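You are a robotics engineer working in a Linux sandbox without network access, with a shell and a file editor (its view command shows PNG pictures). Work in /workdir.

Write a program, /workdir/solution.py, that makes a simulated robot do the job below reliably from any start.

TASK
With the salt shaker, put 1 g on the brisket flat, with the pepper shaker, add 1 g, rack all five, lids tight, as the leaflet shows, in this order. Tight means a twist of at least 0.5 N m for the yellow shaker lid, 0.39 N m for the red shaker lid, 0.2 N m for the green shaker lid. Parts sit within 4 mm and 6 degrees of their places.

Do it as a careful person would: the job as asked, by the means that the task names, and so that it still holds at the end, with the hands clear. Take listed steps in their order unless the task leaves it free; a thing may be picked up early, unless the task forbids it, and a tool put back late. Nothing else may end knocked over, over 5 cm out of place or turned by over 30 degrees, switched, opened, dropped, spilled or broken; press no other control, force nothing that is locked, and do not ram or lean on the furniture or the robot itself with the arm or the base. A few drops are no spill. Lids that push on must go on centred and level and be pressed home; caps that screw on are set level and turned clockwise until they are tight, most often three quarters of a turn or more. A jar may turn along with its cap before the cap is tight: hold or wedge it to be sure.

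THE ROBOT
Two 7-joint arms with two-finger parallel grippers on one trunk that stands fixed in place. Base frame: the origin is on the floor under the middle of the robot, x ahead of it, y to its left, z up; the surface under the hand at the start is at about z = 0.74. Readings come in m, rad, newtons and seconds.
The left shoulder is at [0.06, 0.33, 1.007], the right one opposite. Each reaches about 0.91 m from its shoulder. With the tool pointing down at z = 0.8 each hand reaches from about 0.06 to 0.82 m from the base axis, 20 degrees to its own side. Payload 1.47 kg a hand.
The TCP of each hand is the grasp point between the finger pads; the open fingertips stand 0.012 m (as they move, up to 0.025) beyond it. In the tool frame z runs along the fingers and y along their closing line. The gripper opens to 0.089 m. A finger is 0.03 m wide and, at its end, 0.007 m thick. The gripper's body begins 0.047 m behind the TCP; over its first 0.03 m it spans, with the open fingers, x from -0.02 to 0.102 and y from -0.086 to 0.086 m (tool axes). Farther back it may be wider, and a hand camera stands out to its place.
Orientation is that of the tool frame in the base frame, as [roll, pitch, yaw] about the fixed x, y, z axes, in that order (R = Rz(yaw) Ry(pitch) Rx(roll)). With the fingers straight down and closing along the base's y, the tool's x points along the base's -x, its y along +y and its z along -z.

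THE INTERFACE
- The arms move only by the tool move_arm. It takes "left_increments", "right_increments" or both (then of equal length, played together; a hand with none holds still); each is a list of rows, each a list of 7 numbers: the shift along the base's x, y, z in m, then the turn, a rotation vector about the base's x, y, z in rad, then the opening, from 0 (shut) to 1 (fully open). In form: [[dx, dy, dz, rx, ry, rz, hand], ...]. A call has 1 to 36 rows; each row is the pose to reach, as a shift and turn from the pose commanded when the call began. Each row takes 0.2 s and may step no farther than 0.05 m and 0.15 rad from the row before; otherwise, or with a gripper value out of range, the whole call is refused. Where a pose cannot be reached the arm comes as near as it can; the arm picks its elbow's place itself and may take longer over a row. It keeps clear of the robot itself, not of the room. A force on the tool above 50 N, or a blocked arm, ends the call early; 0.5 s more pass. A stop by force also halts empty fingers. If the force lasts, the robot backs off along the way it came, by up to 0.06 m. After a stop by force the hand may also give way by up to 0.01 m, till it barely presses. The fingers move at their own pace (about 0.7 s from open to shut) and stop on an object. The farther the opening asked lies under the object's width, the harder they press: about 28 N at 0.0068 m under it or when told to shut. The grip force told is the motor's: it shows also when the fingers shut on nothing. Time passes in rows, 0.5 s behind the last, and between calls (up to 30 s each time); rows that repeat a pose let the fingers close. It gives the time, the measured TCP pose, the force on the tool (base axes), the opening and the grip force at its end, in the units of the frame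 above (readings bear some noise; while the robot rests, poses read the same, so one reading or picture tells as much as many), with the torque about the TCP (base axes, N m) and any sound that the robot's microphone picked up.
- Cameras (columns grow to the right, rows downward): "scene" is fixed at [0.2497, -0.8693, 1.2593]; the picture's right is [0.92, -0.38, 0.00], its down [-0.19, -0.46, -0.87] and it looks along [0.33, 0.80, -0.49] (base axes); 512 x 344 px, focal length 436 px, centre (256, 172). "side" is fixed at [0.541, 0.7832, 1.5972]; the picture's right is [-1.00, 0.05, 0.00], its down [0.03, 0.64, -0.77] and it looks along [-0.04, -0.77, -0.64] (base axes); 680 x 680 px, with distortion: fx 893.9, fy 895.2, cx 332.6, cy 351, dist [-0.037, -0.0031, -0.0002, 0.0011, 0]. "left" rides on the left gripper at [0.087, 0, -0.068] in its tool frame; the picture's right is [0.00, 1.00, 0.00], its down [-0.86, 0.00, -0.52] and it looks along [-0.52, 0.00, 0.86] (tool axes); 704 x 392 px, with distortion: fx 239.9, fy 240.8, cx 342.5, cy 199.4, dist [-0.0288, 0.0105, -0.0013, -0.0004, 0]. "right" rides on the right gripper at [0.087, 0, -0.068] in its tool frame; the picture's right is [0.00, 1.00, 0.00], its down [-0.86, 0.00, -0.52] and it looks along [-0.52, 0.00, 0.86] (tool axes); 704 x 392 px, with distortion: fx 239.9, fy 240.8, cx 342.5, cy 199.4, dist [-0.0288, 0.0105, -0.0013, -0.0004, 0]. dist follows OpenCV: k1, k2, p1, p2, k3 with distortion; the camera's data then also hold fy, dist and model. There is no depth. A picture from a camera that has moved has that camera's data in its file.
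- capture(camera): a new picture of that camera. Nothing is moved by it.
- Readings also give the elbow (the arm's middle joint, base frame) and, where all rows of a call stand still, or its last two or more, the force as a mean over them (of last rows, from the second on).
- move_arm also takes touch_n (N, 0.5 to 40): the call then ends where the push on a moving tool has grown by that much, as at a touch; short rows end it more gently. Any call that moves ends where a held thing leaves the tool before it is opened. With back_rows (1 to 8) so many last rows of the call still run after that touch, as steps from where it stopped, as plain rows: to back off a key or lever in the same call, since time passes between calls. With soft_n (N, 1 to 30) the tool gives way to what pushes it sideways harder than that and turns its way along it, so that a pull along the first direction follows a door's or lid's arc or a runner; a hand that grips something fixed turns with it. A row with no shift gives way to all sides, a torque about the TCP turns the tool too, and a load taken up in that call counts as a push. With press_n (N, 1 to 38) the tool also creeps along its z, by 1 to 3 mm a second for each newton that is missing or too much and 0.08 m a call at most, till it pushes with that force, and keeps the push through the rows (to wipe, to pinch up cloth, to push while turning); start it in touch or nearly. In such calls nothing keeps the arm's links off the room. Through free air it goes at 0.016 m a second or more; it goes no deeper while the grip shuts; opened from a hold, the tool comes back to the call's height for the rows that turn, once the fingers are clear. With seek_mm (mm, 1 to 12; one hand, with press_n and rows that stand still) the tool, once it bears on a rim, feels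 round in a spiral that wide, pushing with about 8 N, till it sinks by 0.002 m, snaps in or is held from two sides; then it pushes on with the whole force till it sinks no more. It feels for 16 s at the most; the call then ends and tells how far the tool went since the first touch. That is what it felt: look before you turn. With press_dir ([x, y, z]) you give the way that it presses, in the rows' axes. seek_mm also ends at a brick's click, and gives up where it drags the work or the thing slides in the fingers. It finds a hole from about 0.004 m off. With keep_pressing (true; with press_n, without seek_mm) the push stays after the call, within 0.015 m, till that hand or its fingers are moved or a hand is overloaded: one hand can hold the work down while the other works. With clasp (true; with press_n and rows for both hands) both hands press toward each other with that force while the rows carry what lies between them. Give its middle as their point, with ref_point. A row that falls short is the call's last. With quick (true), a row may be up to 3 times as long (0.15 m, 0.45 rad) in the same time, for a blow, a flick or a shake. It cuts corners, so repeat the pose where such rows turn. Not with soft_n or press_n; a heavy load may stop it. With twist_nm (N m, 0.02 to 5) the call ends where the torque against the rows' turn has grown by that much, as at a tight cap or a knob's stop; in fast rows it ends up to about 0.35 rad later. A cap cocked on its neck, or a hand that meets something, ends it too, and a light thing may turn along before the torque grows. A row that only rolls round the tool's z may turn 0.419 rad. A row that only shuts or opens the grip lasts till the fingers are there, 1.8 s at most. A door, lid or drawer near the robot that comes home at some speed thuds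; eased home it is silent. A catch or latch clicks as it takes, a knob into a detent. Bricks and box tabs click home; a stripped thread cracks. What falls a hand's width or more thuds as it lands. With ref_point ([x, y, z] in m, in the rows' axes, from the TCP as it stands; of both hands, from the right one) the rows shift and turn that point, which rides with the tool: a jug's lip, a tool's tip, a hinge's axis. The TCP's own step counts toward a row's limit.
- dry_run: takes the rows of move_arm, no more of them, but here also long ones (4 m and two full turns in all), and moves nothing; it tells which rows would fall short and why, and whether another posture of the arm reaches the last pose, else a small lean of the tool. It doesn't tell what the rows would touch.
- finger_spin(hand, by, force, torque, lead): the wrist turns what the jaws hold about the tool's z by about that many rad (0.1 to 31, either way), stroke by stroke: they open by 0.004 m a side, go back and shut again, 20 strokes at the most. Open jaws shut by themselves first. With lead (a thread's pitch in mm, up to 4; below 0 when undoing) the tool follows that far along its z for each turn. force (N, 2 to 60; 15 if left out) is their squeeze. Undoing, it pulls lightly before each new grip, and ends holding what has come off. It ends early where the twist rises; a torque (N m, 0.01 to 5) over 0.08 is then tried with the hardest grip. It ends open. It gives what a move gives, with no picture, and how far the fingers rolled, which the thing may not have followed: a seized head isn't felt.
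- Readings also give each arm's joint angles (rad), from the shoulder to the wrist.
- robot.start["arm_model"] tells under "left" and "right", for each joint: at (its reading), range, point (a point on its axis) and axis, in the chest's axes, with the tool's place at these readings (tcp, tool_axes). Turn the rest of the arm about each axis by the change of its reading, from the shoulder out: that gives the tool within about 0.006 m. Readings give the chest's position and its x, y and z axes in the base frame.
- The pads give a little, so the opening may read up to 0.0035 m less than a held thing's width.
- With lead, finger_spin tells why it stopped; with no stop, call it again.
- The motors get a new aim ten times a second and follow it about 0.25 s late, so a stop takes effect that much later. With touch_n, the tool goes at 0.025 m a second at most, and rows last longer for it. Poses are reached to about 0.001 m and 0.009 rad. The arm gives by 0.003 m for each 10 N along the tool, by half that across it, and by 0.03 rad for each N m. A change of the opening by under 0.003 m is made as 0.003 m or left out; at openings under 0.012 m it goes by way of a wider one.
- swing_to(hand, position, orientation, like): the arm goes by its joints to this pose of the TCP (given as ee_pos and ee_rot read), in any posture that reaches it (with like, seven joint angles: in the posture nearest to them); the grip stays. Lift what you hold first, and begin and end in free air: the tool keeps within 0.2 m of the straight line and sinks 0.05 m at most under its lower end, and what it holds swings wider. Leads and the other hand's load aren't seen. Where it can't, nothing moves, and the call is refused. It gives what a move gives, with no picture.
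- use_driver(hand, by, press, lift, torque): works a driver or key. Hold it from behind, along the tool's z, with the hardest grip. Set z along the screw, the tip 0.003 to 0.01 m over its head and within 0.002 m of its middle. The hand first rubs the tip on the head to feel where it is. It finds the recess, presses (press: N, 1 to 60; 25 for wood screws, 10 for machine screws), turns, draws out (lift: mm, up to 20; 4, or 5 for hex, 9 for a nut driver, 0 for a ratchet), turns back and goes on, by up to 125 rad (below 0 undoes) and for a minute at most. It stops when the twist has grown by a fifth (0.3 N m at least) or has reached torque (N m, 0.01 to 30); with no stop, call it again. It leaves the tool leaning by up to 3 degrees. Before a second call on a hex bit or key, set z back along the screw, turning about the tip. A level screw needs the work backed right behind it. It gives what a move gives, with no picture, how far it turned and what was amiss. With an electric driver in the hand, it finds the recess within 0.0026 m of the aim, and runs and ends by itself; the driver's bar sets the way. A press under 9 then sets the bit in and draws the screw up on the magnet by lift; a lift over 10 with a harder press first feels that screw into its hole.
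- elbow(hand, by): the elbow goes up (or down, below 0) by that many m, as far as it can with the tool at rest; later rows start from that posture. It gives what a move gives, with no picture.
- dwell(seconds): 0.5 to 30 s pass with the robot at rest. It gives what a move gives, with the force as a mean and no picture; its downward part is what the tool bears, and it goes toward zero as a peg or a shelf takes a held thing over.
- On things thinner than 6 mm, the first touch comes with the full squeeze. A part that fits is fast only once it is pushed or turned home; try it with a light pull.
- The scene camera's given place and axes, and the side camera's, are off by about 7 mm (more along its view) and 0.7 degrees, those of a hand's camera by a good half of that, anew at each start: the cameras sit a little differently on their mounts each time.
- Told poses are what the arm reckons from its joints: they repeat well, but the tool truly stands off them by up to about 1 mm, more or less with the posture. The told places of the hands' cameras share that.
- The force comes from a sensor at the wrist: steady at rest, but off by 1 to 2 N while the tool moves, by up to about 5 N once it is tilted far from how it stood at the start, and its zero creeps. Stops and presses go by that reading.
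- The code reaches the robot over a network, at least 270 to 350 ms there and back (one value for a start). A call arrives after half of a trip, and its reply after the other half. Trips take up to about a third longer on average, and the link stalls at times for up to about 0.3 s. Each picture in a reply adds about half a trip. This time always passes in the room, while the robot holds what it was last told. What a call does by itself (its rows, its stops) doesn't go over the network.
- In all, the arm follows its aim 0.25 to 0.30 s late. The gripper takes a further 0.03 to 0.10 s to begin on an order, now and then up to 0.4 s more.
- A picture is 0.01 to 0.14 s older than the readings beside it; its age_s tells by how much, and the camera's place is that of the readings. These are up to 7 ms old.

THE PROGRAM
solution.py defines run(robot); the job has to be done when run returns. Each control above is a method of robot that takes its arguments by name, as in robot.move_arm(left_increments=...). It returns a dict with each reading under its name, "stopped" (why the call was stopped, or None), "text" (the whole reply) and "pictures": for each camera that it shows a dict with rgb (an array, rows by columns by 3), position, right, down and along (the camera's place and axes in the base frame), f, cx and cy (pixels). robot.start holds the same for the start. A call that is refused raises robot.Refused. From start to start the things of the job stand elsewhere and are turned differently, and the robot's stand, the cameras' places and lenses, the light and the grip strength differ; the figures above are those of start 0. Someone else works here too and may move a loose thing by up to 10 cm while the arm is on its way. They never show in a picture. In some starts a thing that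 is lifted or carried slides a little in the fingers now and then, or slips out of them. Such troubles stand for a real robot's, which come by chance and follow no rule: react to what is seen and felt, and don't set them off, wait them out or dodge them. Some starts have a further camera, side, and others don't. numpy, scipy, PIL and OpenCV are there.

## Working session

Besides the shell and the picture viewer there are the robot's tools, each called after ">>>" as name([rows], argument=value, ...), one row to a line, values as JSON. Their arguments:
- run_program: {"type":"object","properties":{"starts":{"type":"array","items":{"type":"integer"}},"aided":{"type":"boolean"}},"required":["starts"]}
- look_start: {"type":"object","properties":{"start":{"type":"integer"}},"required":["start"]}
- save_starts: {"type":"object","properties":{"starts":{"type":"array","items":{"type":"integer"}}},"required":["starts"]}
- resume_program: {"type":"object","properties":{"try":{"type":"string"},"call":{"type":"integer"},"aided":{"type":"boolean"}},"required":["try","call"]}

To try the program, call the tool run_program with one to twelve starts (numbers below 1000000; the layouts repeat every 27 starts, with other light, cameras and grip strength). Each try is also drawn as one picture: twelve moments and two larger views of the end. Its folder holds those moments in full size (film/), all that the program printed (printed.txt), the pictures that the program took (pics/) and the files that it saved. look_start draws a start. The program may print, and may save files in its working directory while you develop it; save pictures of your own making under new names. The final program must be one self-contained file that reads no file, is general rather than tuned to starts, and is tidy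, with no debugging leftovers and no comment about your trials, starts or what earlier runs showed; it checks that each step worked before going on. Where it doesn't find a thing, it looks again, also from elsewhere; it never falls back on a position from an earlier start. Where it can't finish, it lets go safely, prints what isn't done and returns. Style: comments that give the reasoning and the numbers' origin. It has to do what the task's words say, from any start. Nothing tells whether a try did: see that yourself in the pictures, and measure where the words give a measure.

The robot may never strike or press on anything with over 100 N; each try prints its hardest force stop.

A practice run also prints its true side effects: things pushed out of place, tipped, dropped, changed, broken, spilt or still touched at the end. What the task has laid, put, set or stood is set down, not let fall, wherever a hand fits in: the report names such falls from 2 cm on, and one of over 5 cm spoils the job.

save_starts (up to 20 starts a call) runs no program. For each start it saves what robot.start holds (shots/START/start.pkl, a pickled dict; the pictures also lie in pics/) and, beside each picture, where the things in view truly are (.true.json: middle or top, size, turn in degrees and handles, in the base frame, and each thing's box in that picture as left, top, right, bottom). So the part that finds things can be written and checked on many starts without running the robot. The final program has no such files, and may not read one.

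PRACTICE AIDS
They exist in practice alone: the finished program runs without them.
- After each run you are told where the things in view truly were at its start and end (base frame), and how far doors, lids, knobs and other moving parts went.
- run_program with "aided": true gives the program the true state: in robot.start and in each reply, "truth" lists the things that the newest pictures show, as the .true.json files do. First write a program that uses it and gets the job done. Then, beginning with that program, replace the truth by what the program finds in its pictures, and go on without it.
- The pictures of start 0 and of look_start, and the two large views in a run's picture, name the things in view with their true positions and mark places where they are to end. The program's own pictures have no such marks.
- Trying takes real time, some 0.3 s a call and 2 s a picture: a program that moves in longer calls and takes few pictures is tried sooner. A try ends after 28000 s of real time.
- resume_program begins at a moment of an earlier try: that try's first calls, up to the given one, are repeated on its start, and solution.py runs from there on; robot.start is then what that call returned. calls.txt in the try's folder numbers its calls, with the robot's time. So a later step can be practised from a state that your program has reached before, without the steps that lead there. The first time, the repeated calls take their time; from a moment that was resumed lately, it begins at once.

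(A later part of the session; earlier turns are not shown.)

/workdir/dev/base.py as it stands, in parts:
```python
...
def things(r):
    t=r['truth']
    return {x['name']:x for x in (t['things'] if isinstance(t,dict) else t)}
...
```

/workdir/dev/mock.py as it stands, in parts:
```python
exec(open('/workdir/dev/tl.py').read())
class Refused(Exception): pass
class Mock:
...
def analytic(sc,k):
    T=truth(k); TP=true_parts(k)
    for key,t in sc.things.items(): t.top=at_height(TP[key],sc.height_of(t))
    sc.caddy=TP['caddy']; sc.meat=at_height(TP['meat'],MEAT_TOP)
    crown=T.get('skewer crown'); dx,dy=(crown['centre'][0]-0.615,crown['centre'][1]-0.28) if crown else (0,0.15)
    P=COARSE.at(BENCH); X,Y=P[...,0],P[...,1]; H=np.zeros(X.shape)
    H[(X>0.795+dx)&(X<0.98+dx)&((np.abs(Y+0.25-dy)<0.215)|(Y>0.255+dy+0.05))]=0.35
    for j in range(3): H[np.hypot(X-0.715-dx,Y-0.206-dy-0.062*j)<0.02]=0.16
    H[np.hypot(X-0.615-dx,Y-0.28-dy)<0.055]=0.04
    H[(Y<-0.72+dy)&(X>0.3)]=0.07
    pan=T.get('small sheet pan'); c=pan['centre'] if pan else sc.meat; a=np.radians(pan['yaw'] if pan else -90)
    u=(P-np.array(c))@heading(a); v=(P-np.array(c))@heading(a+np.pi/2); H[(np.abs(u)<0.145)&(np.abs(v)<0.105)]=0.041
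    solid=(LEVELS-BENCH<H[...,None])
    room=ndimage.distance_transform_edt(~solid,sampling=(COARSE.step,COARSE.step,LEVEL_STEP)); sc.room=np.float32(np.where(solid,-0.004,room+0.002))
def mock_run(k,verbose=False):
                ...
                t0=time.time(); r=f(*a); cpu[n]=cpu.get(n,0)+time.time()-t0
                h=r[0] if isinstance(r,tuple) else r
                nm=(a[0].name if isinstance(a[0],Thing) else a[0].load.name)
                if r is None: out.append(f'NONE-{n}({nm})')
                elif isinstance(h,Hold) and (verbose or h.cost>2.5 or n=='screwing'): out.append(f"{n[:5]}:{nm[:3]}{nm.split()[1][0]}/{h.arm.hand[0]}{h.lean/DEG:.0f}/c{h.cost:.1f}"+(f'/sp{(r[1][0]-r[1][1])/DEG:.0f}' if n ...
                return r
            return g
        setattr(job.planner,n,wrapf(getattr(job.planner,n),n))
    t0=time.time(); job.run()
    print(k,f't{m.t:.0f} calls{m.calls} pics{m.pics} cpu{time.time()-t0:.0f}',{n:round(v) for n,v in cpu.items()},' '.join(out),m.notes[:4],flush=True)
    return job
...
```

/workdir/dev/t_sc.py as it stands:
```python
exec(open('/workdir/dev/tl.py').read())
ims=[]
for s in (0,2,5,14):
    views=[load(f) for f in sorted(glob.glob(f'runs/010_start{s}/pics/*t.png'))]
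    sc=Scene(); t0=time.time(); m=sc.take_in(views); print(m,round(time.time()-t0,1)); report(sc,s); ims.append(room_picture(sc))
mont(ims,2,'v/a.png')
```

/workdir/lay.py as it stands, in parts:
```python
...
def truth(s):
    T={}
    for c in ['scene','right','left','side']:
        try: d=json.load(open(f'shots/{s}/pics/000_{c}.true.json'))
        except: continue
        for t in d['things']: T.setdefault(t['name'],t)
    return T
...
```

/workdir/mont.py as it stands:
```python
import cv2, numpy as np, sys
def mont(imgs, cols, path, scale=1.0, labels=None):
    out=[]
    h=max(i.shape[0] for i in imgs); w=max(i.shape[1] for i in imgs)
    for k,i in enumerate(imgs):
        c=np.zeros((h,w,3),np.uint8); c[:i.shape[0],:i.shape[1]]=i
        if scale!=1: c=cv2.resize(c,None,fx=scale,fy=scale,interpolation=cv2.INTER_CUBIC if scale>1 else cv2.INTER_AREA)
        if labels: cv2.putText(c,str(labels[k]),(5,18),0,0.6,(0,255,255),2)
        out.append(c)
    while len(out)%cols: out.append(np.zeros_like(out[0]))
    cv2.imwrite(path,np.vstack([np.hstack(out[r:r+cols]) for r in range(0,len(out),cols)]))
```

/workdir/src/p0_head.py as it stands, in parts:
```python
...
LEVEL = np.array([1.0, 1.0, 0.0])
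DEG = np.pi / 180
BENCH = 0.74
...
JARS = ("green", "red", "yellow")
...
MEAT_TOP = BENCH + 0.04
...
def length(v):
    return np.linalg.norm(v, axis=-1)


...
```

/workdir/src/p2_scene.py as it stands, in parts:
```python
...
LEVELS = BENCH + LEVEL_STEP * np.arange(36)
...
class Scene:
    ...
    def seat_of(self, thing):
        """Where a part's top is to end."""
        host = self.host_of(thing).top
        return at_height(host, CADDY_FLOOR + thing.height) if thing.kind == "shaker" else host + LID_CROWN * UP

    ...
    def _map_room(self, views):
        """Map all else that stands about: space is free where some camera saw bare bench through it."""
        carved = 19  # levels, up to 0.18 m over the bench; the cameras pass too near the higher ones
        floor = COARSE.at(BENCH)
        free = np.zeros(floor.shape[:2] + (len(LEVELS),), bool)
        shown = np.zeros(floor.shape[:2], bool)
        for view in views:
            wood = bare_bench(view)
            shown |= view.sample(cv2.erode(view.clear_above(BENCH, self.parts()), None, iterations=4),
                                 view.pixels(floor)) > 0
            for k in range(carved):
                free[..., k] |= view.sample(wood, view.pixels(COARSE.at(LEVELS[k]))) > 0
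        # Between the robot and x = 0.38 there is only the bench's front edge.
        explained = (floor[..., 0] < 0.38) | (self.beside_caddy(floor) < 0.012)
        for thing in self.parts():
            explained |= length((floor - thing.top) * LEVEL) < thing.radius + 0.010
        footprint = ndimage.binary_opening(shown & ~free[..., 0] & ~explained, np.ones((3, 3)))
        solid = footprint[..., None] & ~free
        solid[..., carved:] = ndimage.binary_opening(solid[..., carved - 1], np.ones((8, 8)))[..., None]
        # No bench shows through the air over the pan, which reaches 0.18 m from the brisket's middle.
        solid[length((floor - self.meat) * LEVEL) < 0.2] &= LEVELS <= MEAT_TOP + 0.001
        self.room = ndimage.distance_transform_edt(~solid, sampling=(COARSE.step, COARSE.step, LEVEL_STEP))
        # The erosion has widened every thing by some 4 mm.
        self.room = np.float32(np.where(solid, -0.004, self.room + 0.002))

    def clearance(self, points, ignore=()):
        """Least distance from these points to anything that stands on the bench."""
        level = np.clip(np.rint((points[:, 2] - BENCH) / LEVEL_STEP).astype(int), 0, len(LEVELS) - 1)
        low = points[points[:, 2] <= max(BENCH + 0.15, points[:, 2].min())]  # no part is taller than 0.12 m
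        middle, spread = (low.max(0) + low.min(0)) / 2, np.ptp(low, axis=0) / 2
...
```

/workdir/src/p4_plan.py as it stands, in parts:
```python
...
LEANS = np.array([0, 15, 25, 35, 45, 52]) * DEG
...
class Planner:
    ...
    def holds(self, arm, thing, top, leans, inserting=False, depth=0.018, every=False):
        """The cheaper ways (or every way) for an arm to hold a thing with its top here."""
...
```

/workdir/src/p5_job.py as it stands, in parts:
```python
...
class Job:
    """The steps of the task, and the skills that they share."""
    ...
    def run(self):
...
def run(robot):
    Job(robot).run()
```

```bash
cd /workdir; cat > dev/t_m1.py <<'E'
src=open('/workdir/dev/mock.py').read().split("if __name__")[0]; exec(src)
k=int(sys.argv[1]); m=Mock(k); job=Job(m); sc=job.scene; analytic(sc,k); P=job.planner
print('caddy',sc.caddy,{t.name:t.top[:2] for t in sc.things.values()})
def place(kind,c):
    t=sc.things[kind,c]; t.top=sc.seat_of(t); t.placed=True
for c in JARS: place('shaker',c)
for c in JARS:
    lid=sc.things['lid',c]
    for arm in job.arms:
        for nm,top,ins in (('pick',lid.top,False),('place',sc.seat_of(lid),True)):
            hs=P.holds(arm,lid,top,LEANS,ins,every=True)
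            print(c,arm.hand,nm,'r=%.3f'%length((top-arm.shoulder)*LEVEL),{round(l/DEG):(sum(h.lean==l for h in hs),round(float(min([h.cost for h in hs if h.lean==l],default=9)),1)) for l in LEANS})
    place('lid',c)
E
python3 dev/t_m1.py 0
```

```text
caddy [ 0.682  -0.221  -1.7279] {'thyme shaker': array([0.631, 0.137]), 'paprika shaker': array([ 0.669, -0.034]), 'garlic shaker': array([ 0.472, -0.127]), 'pepper shaker': array([ 0.537, -0.258]), 'salt shaker': array([ 0.45 , -0.261]), 'green lid': array([ 0.743, -0.019]), 'red lid': array([0.698, 0.059]), 'yellow lid': array([0.772, 0.112]), 'black lid': array([0.554, 0.075]), 'white lid': array([ 0.462, -0.021]), 'green ring': array([ 0.706 , -0.2997]), 'red ring': array([ 0.7176, -0.2266]), 'yellow ring': array([ 0.7291, -0.1535]), 'black ring': array([ 0.6402, -0.2549]), 'white ring': array([ 0.6527, -0.1759])}
green left pick r=0.767 {0: (np.int64(0), 9.0), 15: (np.int64(0), 9.0), 25: (np.int64(0), 9.0), 35: (np.int64(0), 9.0), 45: (np.int64(12), 0.7), 52: (np.int64(14), 0.1)}
green left place r=0.902 {0: (0, 9.0), 15: (0, 9.0), 25: (0, 9.0), 35: (0, 9.0), 45: (0, 9.0), 52: (0, 9.0)}
green right pick r=0.751 {0: (np.int64(0), 9.0), 15: (np.int64(0), 9.0), 25: (np.int64(0), 9.0), 35: (np.int64(0), 9.0), 45: (np.int64(12), 0.5), 52: (np.int64(10), 0.4)}
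green right place r=0.647 {0: (np.int64(8), 0.9), 15: (np.int64(8), 0.7), 25: (np.int64(13), 0.6), 35: (np.int64(13), 0.6), 45: (np.int64(11), 0.6), 52: (np.int64(11), 0.5)}
red left pick r=0.693 {0: (np.int64(5), 0.6), 15: (np.int64(22), 0.2), 25: (np.int64(22), 0.0), 35: (np.int64(22), 0.0), 45: (np.int64(22), 0.0), 52: (np.int64(22), 0.1)}
red left place r=0.861 {0: (np.int64(0), 9.0), 15: (np.int64(0), 9.0), 25: (np.int64(0), 9.0), 35: (np.int64(0), 9.0), 45: (np.int64(3), 1.1), 52: (np.int64(3), 1.0)}
red right pick r=0.747 {0: (np.int64(0), 9.0), 15: (np.int64(10), 0.4), 25: (np.int64(16), 0.0), 35: (np.int64(18), 0.0), 45: (np.int64(18), 0.0), 52: (np.int64(18), 0.0)}
red right place r=0.666 {0: (np.int64(3), 2.8), 15: (np.int64(4), 1.5), 25: (np.int64(5), 0.9), 35: (np.int64(11), 0.7), 45: (np.int64(11), 0.7), 52: (np.int64(11), 0.7)}
yellow left pick r=0.745 {0: (0, 9.0), 15: (0, 9.0), 25: (0, 9.0), 35: (0, 9.0), 45: (0, 9.0), 52: (0, 9.0)}
yellow left place r=0.825 {0: (np.int64(0), 9.0), 15: (np.int64(0), 9.0), 25: (np.int64(0), 9.0), 35: (np.int64(3), 1.5), 45: (np.int64(5), 1.0), 52: (np.int64(6), 0.7)}
yellow right pick r=0.838 {0: (0, 9.0), 15: (0, 9.0), 25: (0, 9.0), 35: (0, 9.0), 45: (0, 9.0), 52: (0, 9.0)}
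yellow right place r=0.692 {0: (np.int64(0), 9.0), 15: (np.int64(0), 9.0), 25: (np.int64(0), 9.0), 35: (np.int64(9), 2.3), 45: (np.int64(9), 0.7), 52: (np.int64(10), 0.7)}
```

```bash
cd /workdir; python3 - <<'E'
from lay import truth
for k in range(27):
    T=truth(k); print(k,{n:T[n]['centre'][:2] for n in T if n in('skewer crown','charcoal basket','skewer pan','steel skewer')})
E
```

```text
0 {'skewer pan': [0.613, 0.48]}
1 {}
2 {'skewer crown': [0.615, 0.33], 'steel skewer': [0.715, 0.256]}
3 {'skewer crown': [0.615, 0.43], 'steel skewer': [0.715, 0.356]}
4 {'skewer pan': [0.613, 0.58], 'skewer crown': [0.615, 0.38]}
5 {'skewer crown': [0.665, 0.38], 'steel skewer': [0.765, 0.306]}
6 {'skewer crown': [0.615, 0.33], 'steel skewer': [0.715, 0.256]}
7 {'skewer crown': [0.615, 0.28], 'steel skewer': [0.715, 0.206]}
8 {'skewer crown': [0.615, 0.38], 'steel skewer': [0.715, 0.306]}
9 {'skewer crown': [0.615, 0.43], 'steel skewer': [0.715, 0.356]}
10 {'skewer crown': [0.615, 0.33], 'steel skewer': [0.715, 0.256]}
11 {'skewer crown': [0.615, 0.33], 'steel skewer': [0.715, 0.256]}
12 {'skewer crown': [0.615, 0.43], 'steel skewer': [0.715, 0.356]}
13 {'skewer pan': [0.613, 0.48]}
14 {'skewer crown': [0.615, 0.38], 'steel skewer': [0.715, 0.306]}
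15 {'skewer pan': [0.613, 0.63]}
16 {'skewer pan': [0.663, 0.58], 'skewer crown': [0.665, 0.38]}
17 {'skewer crown': [0.615, 0.33], 'steel skewer': [0.715, 0.256]}
18 {'skewer crown': [0.615, 0.43], 'steel skewer': [0.715, 0.356]}
19 {'skewer crown': [0.615, 0.33], 'steel skewer': [0.715, 0.256]}
20 {'skewer pan': [0.613, 0.53]}
21 {'skewer crown': [0.615, 0.38], 'steel skewer': [0.715, 0.306]}
22 {'skewer crown': [0.615, 0.43], 'steel skewer': [0.715, 0.356]}
23 {'skewer crown': [0.615, 0.33], 'steel skewer': [0.715, 0.256]}
24 {'skewer pan': [0.613, 0.48], 'skewer crown': [0.615, 0.28]}
25 {}
26 {'charcoal basket': [0.432, -0.605]}
```

```bash
cd /workdir; python3 - <<'E'
p='dev/mock.py'; s=open(p).read()
s=s.replace("if crown else (0,0.15)","if crown else (0,T['skewer pan']['centre'][1]-0.48) if 'skewer pan' in T else (0,0.15)")
s=s.replace("m.notes[:4]","m.notes[:1],len(m.notes)")
open(p,'w').write(s)
E
python3 dev/t_m1.py 0 | sed 's/np.int64//g' | tail -4; (OMP_NUM_THREADS=1 OPENBLAS_NUM_THREADS=1 python3 dev/mock.py 0 1 2 3 4 5 6 7 8 9 10 11 12 13 > v/m1.txt 2>&1 & OMP_NUM_THREADS=1 OPENBLAS_NUM_THREADS=1 python3 dev/mock.py 14 15 16 17 18 19 20 21 22 23 24 25 26 > v/m2.txt 2>&1; wait); cat v/m1.txt v/m2.txt | uniq | cut -c1-420
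```

```text
yellow left pick r=0.745 {0: ((0), 9.0), 15: ((8), 0.6), 25: ((7), 0.4), 35: ((8), 0.4), 45: ((8), 0.4), 52: ((8), 0.4)}
yellow left place r=0.825 {0: ((0), 9.0), 15: ((0), 9.0), 25: ((0), 9.0), 35: ((3), 1.5), 45: ((5), 1.0), 52: ((6), 0.7)}
yellow right pick r=0.838 {0: ((0), 9.0), 15: ((0), 9.0), 25: ((0), 9.0), 35: ((1), 0.6), 45: ((10), 0.0), 52: ((10), 0.0)}
yellow right place r=0.692 {0: ((0), 9.0), 15: ((0), 9.0), 25: ((0), 9.0), 35: ((9), 2.3), 45: ((9), 0.7), 52: ((10), 0.7)}
Seasoned, racked and capped.
0 t882 calls370 pics85 cpu26 {'side_hold': 0, 'seasoning': 0, 'placing': 1, 'transfer': 15, 'screwing': 2} screw:grel/r0/c0.8/sp60 screw:redl/r35/c2.7/sp150 screw:yell/r35/c2.5/sp120 ['unreached attempt/season [ 0.5927 -0.4686  0.9537]'] 9
Trouble: no hand gets at the salt shaker
Stopped, no hand gets at the salt shaker.  Not done: salt on the brisket, pepper on the brisket, rack the thyme, rack the paprika, rack the garlic, screw on the green lid, screw on the red lid, screw on the yellow lid, rack the pepper, rack the salt, press on the black lid, press on the white lid, the last check.
1 t313 calls121 pics57 cpu6 {'side_hold': 2} NONE-side_hold(salt shaker) NONE-side_hold(salt shaker) NONE-side_hold(salt shaker) NONE-side_hold(salt shaker) NONE-side_hold(salt shaker) [] 0
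Trouble: no hand gets at the green lid
Stopped, no hand gets at the green lid.  Not done: screw on the green lid, screw on the red lid, screw on the yellow lid, rack the pepper, rack the salt, press on the black lid, press on the white lid, the last check.
2 t570 calls213 pics88 cpu14 {'side_hold': 1, 'seasoning': 0, 'placing': 1, 'transfer': 5, 'screwing': 2} NONE-screwing(green lid) NONE-screwing(green lid) NONE-screwing(green lid) NONE-screwing(green lid) NONE-screwing(green lid) ['unreached attempt/season [ 0.5769 -0.3822  0.9537]'] 10
Seasoned, racked and capped.
3 t835 calls350 pics85 cpu26 {'side_hold': 0, 'seasoning': 0, 'placing': 1, 'transfer': 14, 'screwing': 2} screw:grel/l35/c1.2/sp90 screw:redl/l15/c0.5/sp120 screw:yell/l0/c0.3/sp150 ['unreached attempt/season [ 0.6476 -0.2728  0.9537]'] 9
Trouble: no hand gets at the yellow lid
Stopped, no hand gets at the yellow lid.  Not done: screw on the yellow lid, rack the pepper, rack the salt, press on the black lid, press on the white lid, the last check.
4 t842 calls336 pics104 cpu20 {'side_hold': 0, 'seasoning': 0, 'placing': 1, 'transfer': 7, 'screwing': 3} screw:grel/r35/c2.6/sp135 screw:redl/r35/c2.5/sp120 NONE-screwing(yellow lid) NONE-screwing(yellow lid) NONE-screwing(yellow lid) NONE-screwing(yellow lid) NONE-screwing(yellow lid) ['unreached attempt/season [ 0.6377 -0.3466  0.9537]'] 10
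src/p3_arm.py:109: UserWarning: Gimbal lock detected. Setting third angle to zero since it is not possible to uniquely determine all angles.
  self.reply = self.robot.move_arm(**self._increments(batch), **options)
Seasoned, racked and capped.
5 t851 calls354 pics85 cpu20 {'side_hold': 1, 'seasoning': 0, 'placing': 1, 'transfer': 10, 'screwing': 1} screw:grel/r25/c1.0/sp150 screw:redl/r35/c0.6/sp120 screw:yell/r35/c1.2/sp90 ['unreached attempt/season [ 0.7097 -0.3619  0.9493]'] 9
Trouble: no hand gets at the yellow lid
Stopped, no hand gets at the yellow lid.  Not done: screw on the yellow lid, rack the pepper, rack the salt, press on the black lid, press on the white lid, the last check.
6 t838 calls332 pics104 cpu19 {'side_hold': 0, 'seasoning': 0, 'placing': 1, 'transfer': 7, 'screwing': 3} screw:grel/r35/c2.7/sp150 screw:redl/r35/c2.6/sp135 NONE-screwing(yellow lid) NONE-screwing(yellow lid) NONE-screwing(yellow lid) NONE-screwing(yellow lid) NONE-screwing(yellow lid) ['unreached attempt/season [ 0.6431 -0.3751  0.9537]'] 10
Seasoned, racked and capped.
7 t902 calls388 pics85 cpu23 {'side_hold': 0, 'seasoning': 0, 'placing': 1, 'transfer': 13, 'screwing': 1} screw:grel/r35/c1.5/sp150 screw:redl/r0/c1.1/sp60 screw:yell/r0/c1.7/sp60 ['unreached attempt/season [ 0.6437 -0.5655  0.92  ]'] 9
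Trouble: no hand gets at the yellow lid
Stopped, no hand gets at the yellow lid.  Not done: screw on the yellow lid, rack the pepper, rack the salt, press on the black lid, press on the white lid, the last check.
8 t856 calls344 pics104 cpu21 {'side_hold': 0, 'seasoning': 0, 'placing': 1, 'transfer': 7, 'screwing': 3} screw:grel/r35/c1.3/sp135 screw:redl/r35/c2.5/sp75 NONE-screwing(yellow lid) NONE-screwing(yellow lid) NONE-screwing(yellow lid) NONE-screwing(yellow lid) NONE-screwing(yellow lid) ['unreached season/move [ 0.5002 -0.3038  0.965 ]'] 10
Trouble: no hand gets at the green lid
Stopped, no hand gets at the green lid.  Not done: screw on the green lid, screw on the red lid, screw on the yellow lid, rack the pepper, rack the salt, press on the black lid, press on the white lid, the last check.
9 t539 calls199 pics82 cpu22 {'side_hold': 1, 'seasoning': 0, 'placing': 1, 'transfer': 13} NONE-transfer(green lid) NONE-transfer(green lid) NONE-transfer(green lid) NONE-transfer(green lid) NONE-transfer(green lid) NONE-transfer(green lid) NONE-transfer(green lid) NONE-transfer(green lid) NONE-transfer(green lid) NONE-transfer(green lid) NONE-transfer(green lid) NONE-transfer(green lid) NONE-transfer(green lid) NON
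Trouble: no hand gets at the yellow lid
Stopped, no hand gets at the yellow lid.  Not done: screw on the yellow lid, rack the pepper, rack the salt, press on the black lid, press on the white lid, the last check.
10 t898 calls370 pics104 cpu19 {'side_hold': 0, 'seasoning': 0, 'placing': 1, 'transfer': 7, 'screwing': 3} screw:grel/r0/c1.5/sp45 screw:redl/r35/c2.6/sp135 NONE-screwing(yellow lid) NONE-screwing(yellow lid) NONE-screwing(yellow lid) NONE-screwing(yellow lid) NONE-screwing(yellow lid) ['unreached attempt/season [ 0.587  -0.3853  0.9537]'] 9
Trouble: no hand gets at the green lid
Stopped, no hand gets at the green lid.  Not done: screw on the green lid, screw on the red lid, screw on the yellow lid, rack the pepper, rack the salt, press on the black lid, press on the white lid, the last check.
11 t569 calls213 pics88 cpu14 {'side_hold': 1, 'seasoning': 0, 'placing': 1, 'transfer': 4, 'screwing': 2} NONE-screwing(green lid) NONE-screwing(green lid) NONE-screwing(green lid) NONE-screwing(green lid) NONE-screwing(green lid) ['unreached attempt/season [ 0.6343 -0.4219  0.9537]'] 9
Seasoned, racked and capped.
12 t857 calls354 pics85 cpu22 {'side_hold': 0, 'seasoning': 0, 'placing': 1, 'transfer': 12, 'screwing': 1} screw:grel/r35/c1.4/sp150 screw:redl/r35/c1.3/sp135 screw:yell/r35/c2.5/sp105 ['unreached attempt/season [ 0.6543 -0.4218  0.92  ]'] 9
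Seasoned, racked and capped.
13 t834 calls336 pics85 cpu23 {'side_hold': 0, 'seasoning': 0, 'placing': 1, 'transfer': 13, 'screwing': 1} screw:grel/r35/c0.7/sp150 screw:redl/r15/c0.5/sp150 screw:yell/r0/c0.6/sp150 ['unreached attempt/season [ 0.6344 -0.5359  0.92  ]'] 9
Seasoned, racked and capped.
14 t821 calls332 pics85 cpu30 {'side_hold': 0, 'seasoning': 0, 'placing': 1, 'transfer': 17, 'screwing': 2} screw:grel/l0/c0.0/sp150 screw:redl/r0/c0.4/sp150 screw:yell/r0/c0.3/sp150 ['unreached attempt/season [ 0.5917 -0.3617  0.9537]'] 9
src/p3_arm.py:109: UserWarning: Gimbal lock detected. Setting third angle to zero since it is not possible to uniquely determine all angles.
  self.reply = self.robot.move_arm(**self._increments(batch), **options)
Seasoned, racked and capped.
15 t847 calls349 pics85 cpu25 {'side_hold': 1, 'seasoning': 0, 'placing': 1, 'transfer': 13, 'screwing': 2} side_:sals/r55/c3.0 placi:sals/r55/c3.0 side_:peps/r55/c2.7 placi:peps/r55/c2.7 screw:grel/r25/c0.7/sp150 screw:redl/r25/c1.7/sp150 screw:yell/r25/c0.9/sp120 ['unreached attempt/season [ 0.5771 -0.2856  0.9515]'] 9
Seasoned, racked and capped.
16 t814 calls334 pics85 cpu23 {'side_hold': 0, 'seasoning': 0, 'placing': 1, 'transfer': 13, 'screwing': 1} screw:grel/r0/c0.6/sp150 screw:redl/r15/c1.0/sp150 screw:yell/r25/c0.9/sp120 ['unreached attempt/season [ 0.7004 -0.3703  0.9515]'] 9
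Trouble: no hand gets at the green lid
Stopped, no hand gets at the green lid.  Not done: screw on the green lid, screw on the red lid, screw on the yellow lid, rack the pepper, rack the salt, press on the black lid, press on the white lid, the last check.
17 t565 calls211 pics88 cpu13 {'side_hold': 0, 'seasoning': 0, 'placing': 1, 'transfer': 4, 'screwing': 2} NONE-screwing(green lid) NONE-screwing(green lid) NONE-screwing(green lid) NONE-screwing(green lid) NONE-screwing(green lid) ['unreached attempt/season [ 0.6447 -0.4864  0.92  ]'] 9
Seasoned, racked and capped.
18 t851 calls351 pics85 cpu21 {'side_hold': 0, 'seasoning': 0, 'placing': 1, 'transfer': 12, 'screwing': 1} screw:grel/r35/c2.7/sp150 screw:redl/r35/c2.8/sp150 screw:yell/l25/c0.8/sp120 ['unreached attempt/season [ 0.6622 -0.3934  0.92  ]'] 9
Seasoned, racked and capped.
19 t908 calls395 pics85 cpu25 {'side_hold': 0, 'seasoning': 0, 'placing': 1, 'transfer': 13, 'screwing': 2} screw:grel/r0/c1.0/sp60 screw:redl/r0/c1.6/sp60 screw:yell/r35/c1.3/sp135 ['unreached attempt/season [ 0.6459 -0.4843  0.92  ]'] 9
Trouble: no hand gets at the green lid
Stopped, no hand gets at the green lid.  Not done: screw on the green lid, screw on the red lid, screw on the yellow lid, rack the pepper, rack the salt, press on the black lid, press on the white lid, the last check.
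20 t574 calls213 pics88 cpu15 {'side_hold': 1, 'seasoning': 0, 'placing': 1, 'transfer': 6, 'screwing': 2} NONE-screwing(green lid) NONE-screwing(green lid) NONE-screwing(green lid) NONE-screwing(green lid) NONE-screwing(green lid) ['unreached attempt/season [ 0.6257 -0.4285  0.9537]'] 9
Trouble: no hand gets at the red lid
Stopped, no hand gets at the red lid.  Not done: screw on the red lid, screw on the yellow lid, rack the pepper, rack the salt, press on the black lid, press on the white lid, the last check.
21 t708 calls269 pics96 cpu18 {'side_hold': 0, 'seasoning': 0, 'placing': 1, 'transfer': 7, 'screwing': 2} screw:grel/r35/c2.6/sp135 NONE-screwing(red lid) NONE-screwing(red lid) NONE-screwing(red lid) NONE-screwing(red lid) NONE-screwing(red lid) ['unreached attempt/season [ 0.5829 -0.364   0.9537]'] 10
Trouble: no hand gets at the salt shaker
Stopped, no hand gets at the salt shaker.  Not done: salt on the brisket, pepper on the brisket, rack the thyme, rack the paprika, rack the garlic, screw on the green lid, screw on the red lid, screw on the yellow lid, rack the pepper, rack the salt, press on the black lid, press on the white lid, the last check.
22 t313 calls121 pics57 cpu7 {'side_hold': 2} NONE-side_hold(salt shaker) NONE-side_hold(salt shaker) NONE-side_hold(salt shaker) NONE-side_hold(salt shaker) NONE-side_hold(salt shaker) [] 0
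Trouble: no hand gets at the yellow lid
Stopped, no hand gets at the yellow lid.  Not done: screw on the yellow lid, rack the pepper, rack the salt, press on the black lid, press on the white lid, the last check.
23 t844 calls334 pics104 cpu21 {'side_hold': 1, 'seasoning': 0, 'placing': 1, 'transfer': 8, 'screwing': 3} screw:grel/r35/c2.7/sp150 screw:redl/r35/c2.6/sp135 NONE-screwing(yellow lid) NONE-screwing(yellow lid) NONE-screwing(yellow lid) NONE-screwing(yellow lid) NONE-screwing(yellow lid) ['unreached attempt/season [ 0.5771 -0.3843  0.9537]'] 9
Trouble: no hand gets at the green lid
Stopped, no hand gets at the green lid.  Not done: screw on the green lid, screw on the red lid, screw on the yellow lid, rack the pepper, rack the salt, press on the black lid, press on the white lid, the last check.
24 t598 calls224 pics92 cpu16 {'side_hold': 1, 'seasoning': 0, 'placing': 1, 'transfer': 7, 'screwing': 2} NONE-transfer(green lid) NONE-transfer(green lid) NONE-screwing(green lid) NONE-screwing(green lid) NONE-screwing(green lid) NONE-screwing(green lid) NONE-screwing(green lid) ['unreached attempt/season [ 0.6033 -0.4709  0.9515]'] 9
Trouble: no hand gets at the green lid
Stopped, no hand gets at the green lid.  Not done: screw on the green lid, screw on the red lid, screw on the yellow lid, rack the pepper, rack the salt, press on the black lid, press on the white lid, the last check.
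25 t581 calls217 pics88 cpu16 {'side_hold': 1, 'seasoning': 0, 'placing': 1, 'transfer': 5, 'screwing': 2} NONE-screwing(green lid) NONE-screwing(green lid) NONE-screwing(green lid) NONE-screwing(green lid) NONE-screwing(green lid) ['unreached attempt/season [ 0.5975 -0.4631  0.9537]'] 9
Seasoned, racked and capped.
26 t929 calls407 pics85 cpu25 {'side_hold': 0, 'seasoning': 0, 'placing': 1, 'transfer': 13, 'screwing': 1} screw:grel/r35/c2.0/sp30 screw:redl/l35/c0.6/sp120 screw:yell/l15/c0.2/sp150 ['unreached attempt/season [ 0.6234 -0.3044  0.9537]'] 10
```

```bash
cd /workdir; python3 - <<'E'
p='dev/mock.py'; s=open(p).read()
s=s.replace("H[(X>0.795+dx)&(X<0.98+dx)&((np.abs(Y+0.25-dy)<0.215)|(Y>0.255+dy+0.05))]=0.35","L=(X>0.795+dx)&(X<1.0+dx)&((np.abs(Y+0.25-dy)<0.215)|(Y>0.255+dy)); H[L]=np.minimum(0.35,0.03+1.8*(X-0.795-dx))[L]")
s=s.replace("m.notes[:1],len(m.notes)","[n for n in m.notes if 'season' not in n][:2]")
s=s.replace("t0=time.time(); job.run()","t0=time.time(); job.attempt=lambda a,p: a()\n    import io,contextlib\n    with contextlib.redirect_stdout(io.StringIO()) as f: job.run()\n    if 'Stopped' in f.getvalue(): out.append('<<<'+f.getvalue().split('.')[0])")
s=s.replace("print(k,f't{m.t:.0f} calls{m.calls} pics{m.pics} cpu{time.time()-t0:.0f}',{n:round(v) for n,v in cpu.items()},","print(k,f't{m.t:.0f} cpu{time.time()-t0:.0f}',")
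s=s.replace("class Refused","import warnings; warnings.simplefilter('ignore')\nclass Refused")
open(p,'w').write(s)
E
cat > dev/allmock.sh <<'E'
cd /workdir; export OMP_NUM_THREADS=1 OPENBLAS_NUM_THREADS=1
python3 dev/mock.py 0 1 2 3 4 5 6 7 8 9 10 11 12 13 > v/m1.txt 2>&1 & python3 dev/mock.py 14 15 16 17 18 19 20 21 22 23 24 25 26 > v/m2.txt 2>&1; wait; cat v/m1.txt v/m2.txt | uniq | sed 's/screw://g' | cut -c1-300
E
bash dev/allmock.sh
```

```text
0 t818 cpu37 grel/r0/c0.5/sp150 redl/r0/c0.7/sp150 yell/r0/c1.2/sp150 []
1 t68 cpu1 NONE-side_hold(salt shaker) <<<Stopped, no hand gets at the salt shaker []
2 t821 cpu24 grel/r0/c0.8/sp150 redl/r0/c1.1/sp120 yell/r35/c1.0/sp150 []
3 t827 cpu27 grel/r0/c0.8/sp150 redl/r0/c1.0/sp120 yell/l0/c0.3/sp150 []
4 t819 cpu32 grel/r0/c1.0/sp150 redl/r15/c0.7/sp120 yell/r25/c1.1/sp120 ['unreached set_down/move [ 0.5243 -0.1115  0.7847]']
5 t828 cpu26 grel/r25/c1.0/sp150 redl/r25/c0.7/sp120 yell/r25/c0.9/sp90 []
6 t826 cpu25 grel/r0/c0.7/sp150 redl/r0/c1.1/sp150 yell/r15/c0.7/sp120 ['unreached set_down/move [ 0.4087 -0.2112  0.7847]']
7 t811 cpu25 grel/r0/c0.5/sp150 redl/r0/c0.5/sp150 yell/r0/c0.8/sp150 []
8 t817 cpu26 grel/r0/c0.8/sp150 redl/r15/c1.2/sp150 yell/r25/c0.8/sp120 []
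9 t290 cpu9 NONE-transfer(green lid) NONE-transfer(green lid) NONE-transfer(green lid) <<<Stopped, no hand gets at the green lid ['unreached set_down/move [ 0.4597 -0.1598  0.7847]']
10 t816 cpu22 grel/r0/c0.6/sp150 redl/r0/c1.0/sp150 yell/r15/c0.7/sp120 []
11 t827 cpu23 grel/r0/c0.7/sp150 redl/r0/c1.1/sp120 yell/r15/c0.7/sp120 []
12 t833 cpu21 grel/r0/c0.9/sp150 redl/r15/c0.7/sp120 yell/r25/c1.1/sp120 []
13 t809 cpu21 grel/r0/c0.4/sp150 redl/r0/c0.4/sp150 yell/r0/c0.6/sp150 []
14 t812 cpu35 grel/l0/c0.0/sp150 redl/r0/c0.4/sp150 yell/r0/c0.3/sp150 []
15 t826 cpu26 side_:sals/r55/c3.0 placi:sals/r55/c3.0 side_:peps/r55/c2.7 placi:peps/r55/c2.7 grel/r0/c0.8/sp150 redl/r15/c1.2/sp150 yell/l15/c1.1/sp120 []
16 t819 cpu24 grel/r0/c0.6/sp150 redl/r0/c1.0/sp120 yell/r25/c0.9/sp120 []
17 t812 cpu26 grel/r0/c0.7/sp150 redl/r0/c0.8/sp150 yell/r15/c1.2/sp150 []
18 t829 cpu29 grel/r0/c0.7/sp150 redl/r15/c1.1/sp150 yell/l25/c0.8/sp120 []
19 t808 cpu25 trans:grel/r15/c3.2 grel/r0/c0.5/sp150 redl/r0/c0.8/sp150 yell/r15/c1.1/sp150 []
20 t842 cpu23 grel/r0/c0.7/sp150 redl/r0/c0.8/sp150 yell/r0/c1.2/sp120 []
21 t824 cpu25 grel/r0/c0.9/sp150 redl/r25/c1.2/sp150 yell/r25/c0.9/sp120 ['unreached set_down/move [0.4394 0.0099 0.7847]']
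22 t68 cpu2 NONE-side_hold(salt shaker) <<<Stopped, no hand gets at the salt shaker []
23 t825 cpu22 grel/r0/c0.6/sp150 redl/r0/c1.0/sp150 yell/r15/c0.7/sp120 []
24 t844 cpu26 NONE-transfer(green lid) NONE-transfer(green lid) trans:grel/l35/c2.8 grel/r0/c0.6/sp150 redl/r0/c0.7/sp150 yell/r0/c0.9/sp150 []
25 t817 cpu23 grel/r0/c0.7/sp150 redl/r0/c0.7/sp150 yell/r0/c1.3/sp120 []
26 t821 cpu22 grel/r15/c1.2/sp150 redl/l25/c0.5/sp90 yell/l15/c0.2/sp150 ['unreached set_down/move [ 0.5033 -0.0571  0.7847]']
```

```bash
cd /workdir; python3 - <<'E'
p='src/p2_scene.py'; s=open(p).read()
old=s[s.index("        # No bench shows through the air over the pan"):s.index("        self.room = ndimage.distance_transform_edt")]
new='''        # No bench shows through the air over the pan, which reaches 0.18 m from the brisket's middle.
        pan = length((floor - self.meat) * LEVEL) < 0.19
        solid[pan] &= LEVELS <= MEAT_TOP + 0.001
        # Nor through that over a leaflet, the only other thing that is 0.15 m wide.  It leans
        # back from its front edge, rising 1.6 for each 1.
        leaflet = ndimage.binary_opening(footprint, np.ones((8, 30))) & ~pan
        leaflet = ndimage.binary_dilation(leaflet, iterations=3) & footprint & ~pan
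        front = np.where(leaflet, floor[..., 0], np.inf).min(0)
        solid[leaflet] &= LEVELS < (BENCH + 0.025 + 1.7 * (floor[..., 0] - front))[leaflet, None]
'''
s=s.replace(old,new); open(p,'w').write(s)
E
python3 dev/t_sc.py
```

```text
[] 8.7
0 mean err [0.8 1.4] worst 2.6 meat [-7.  7.] yaw 0.3 n [8, 8, 10, 8, 7, 4, 8, 9, 6, 8, 10, 7, 6, 4]
[] 7.3
2 mean err [-0.4 -0. ] worst 1.2 meat [3. 0.] yaw 0.4 n [11, 10, 10, 9, 9, 7, 9, 8, 4, 6, 6, 11, 6, 9]
[] 7.7
5 mean err [ 0.3 -0.3] worst 1.4 meat [ 2. -1.] yaw 0.3 n [9, 8, 11, 10, 10, 4, 9, 12, 4, 6, 9, 9, 9, 10]
[] 8.3
14 mean err [1.3 1. ] worst 2.9 meat [5. 1.] yaw 0.4 n [10, 9, 7, 8, 10, 7, 11, 10, 7, 5, 8, 6, 7, 6]
```

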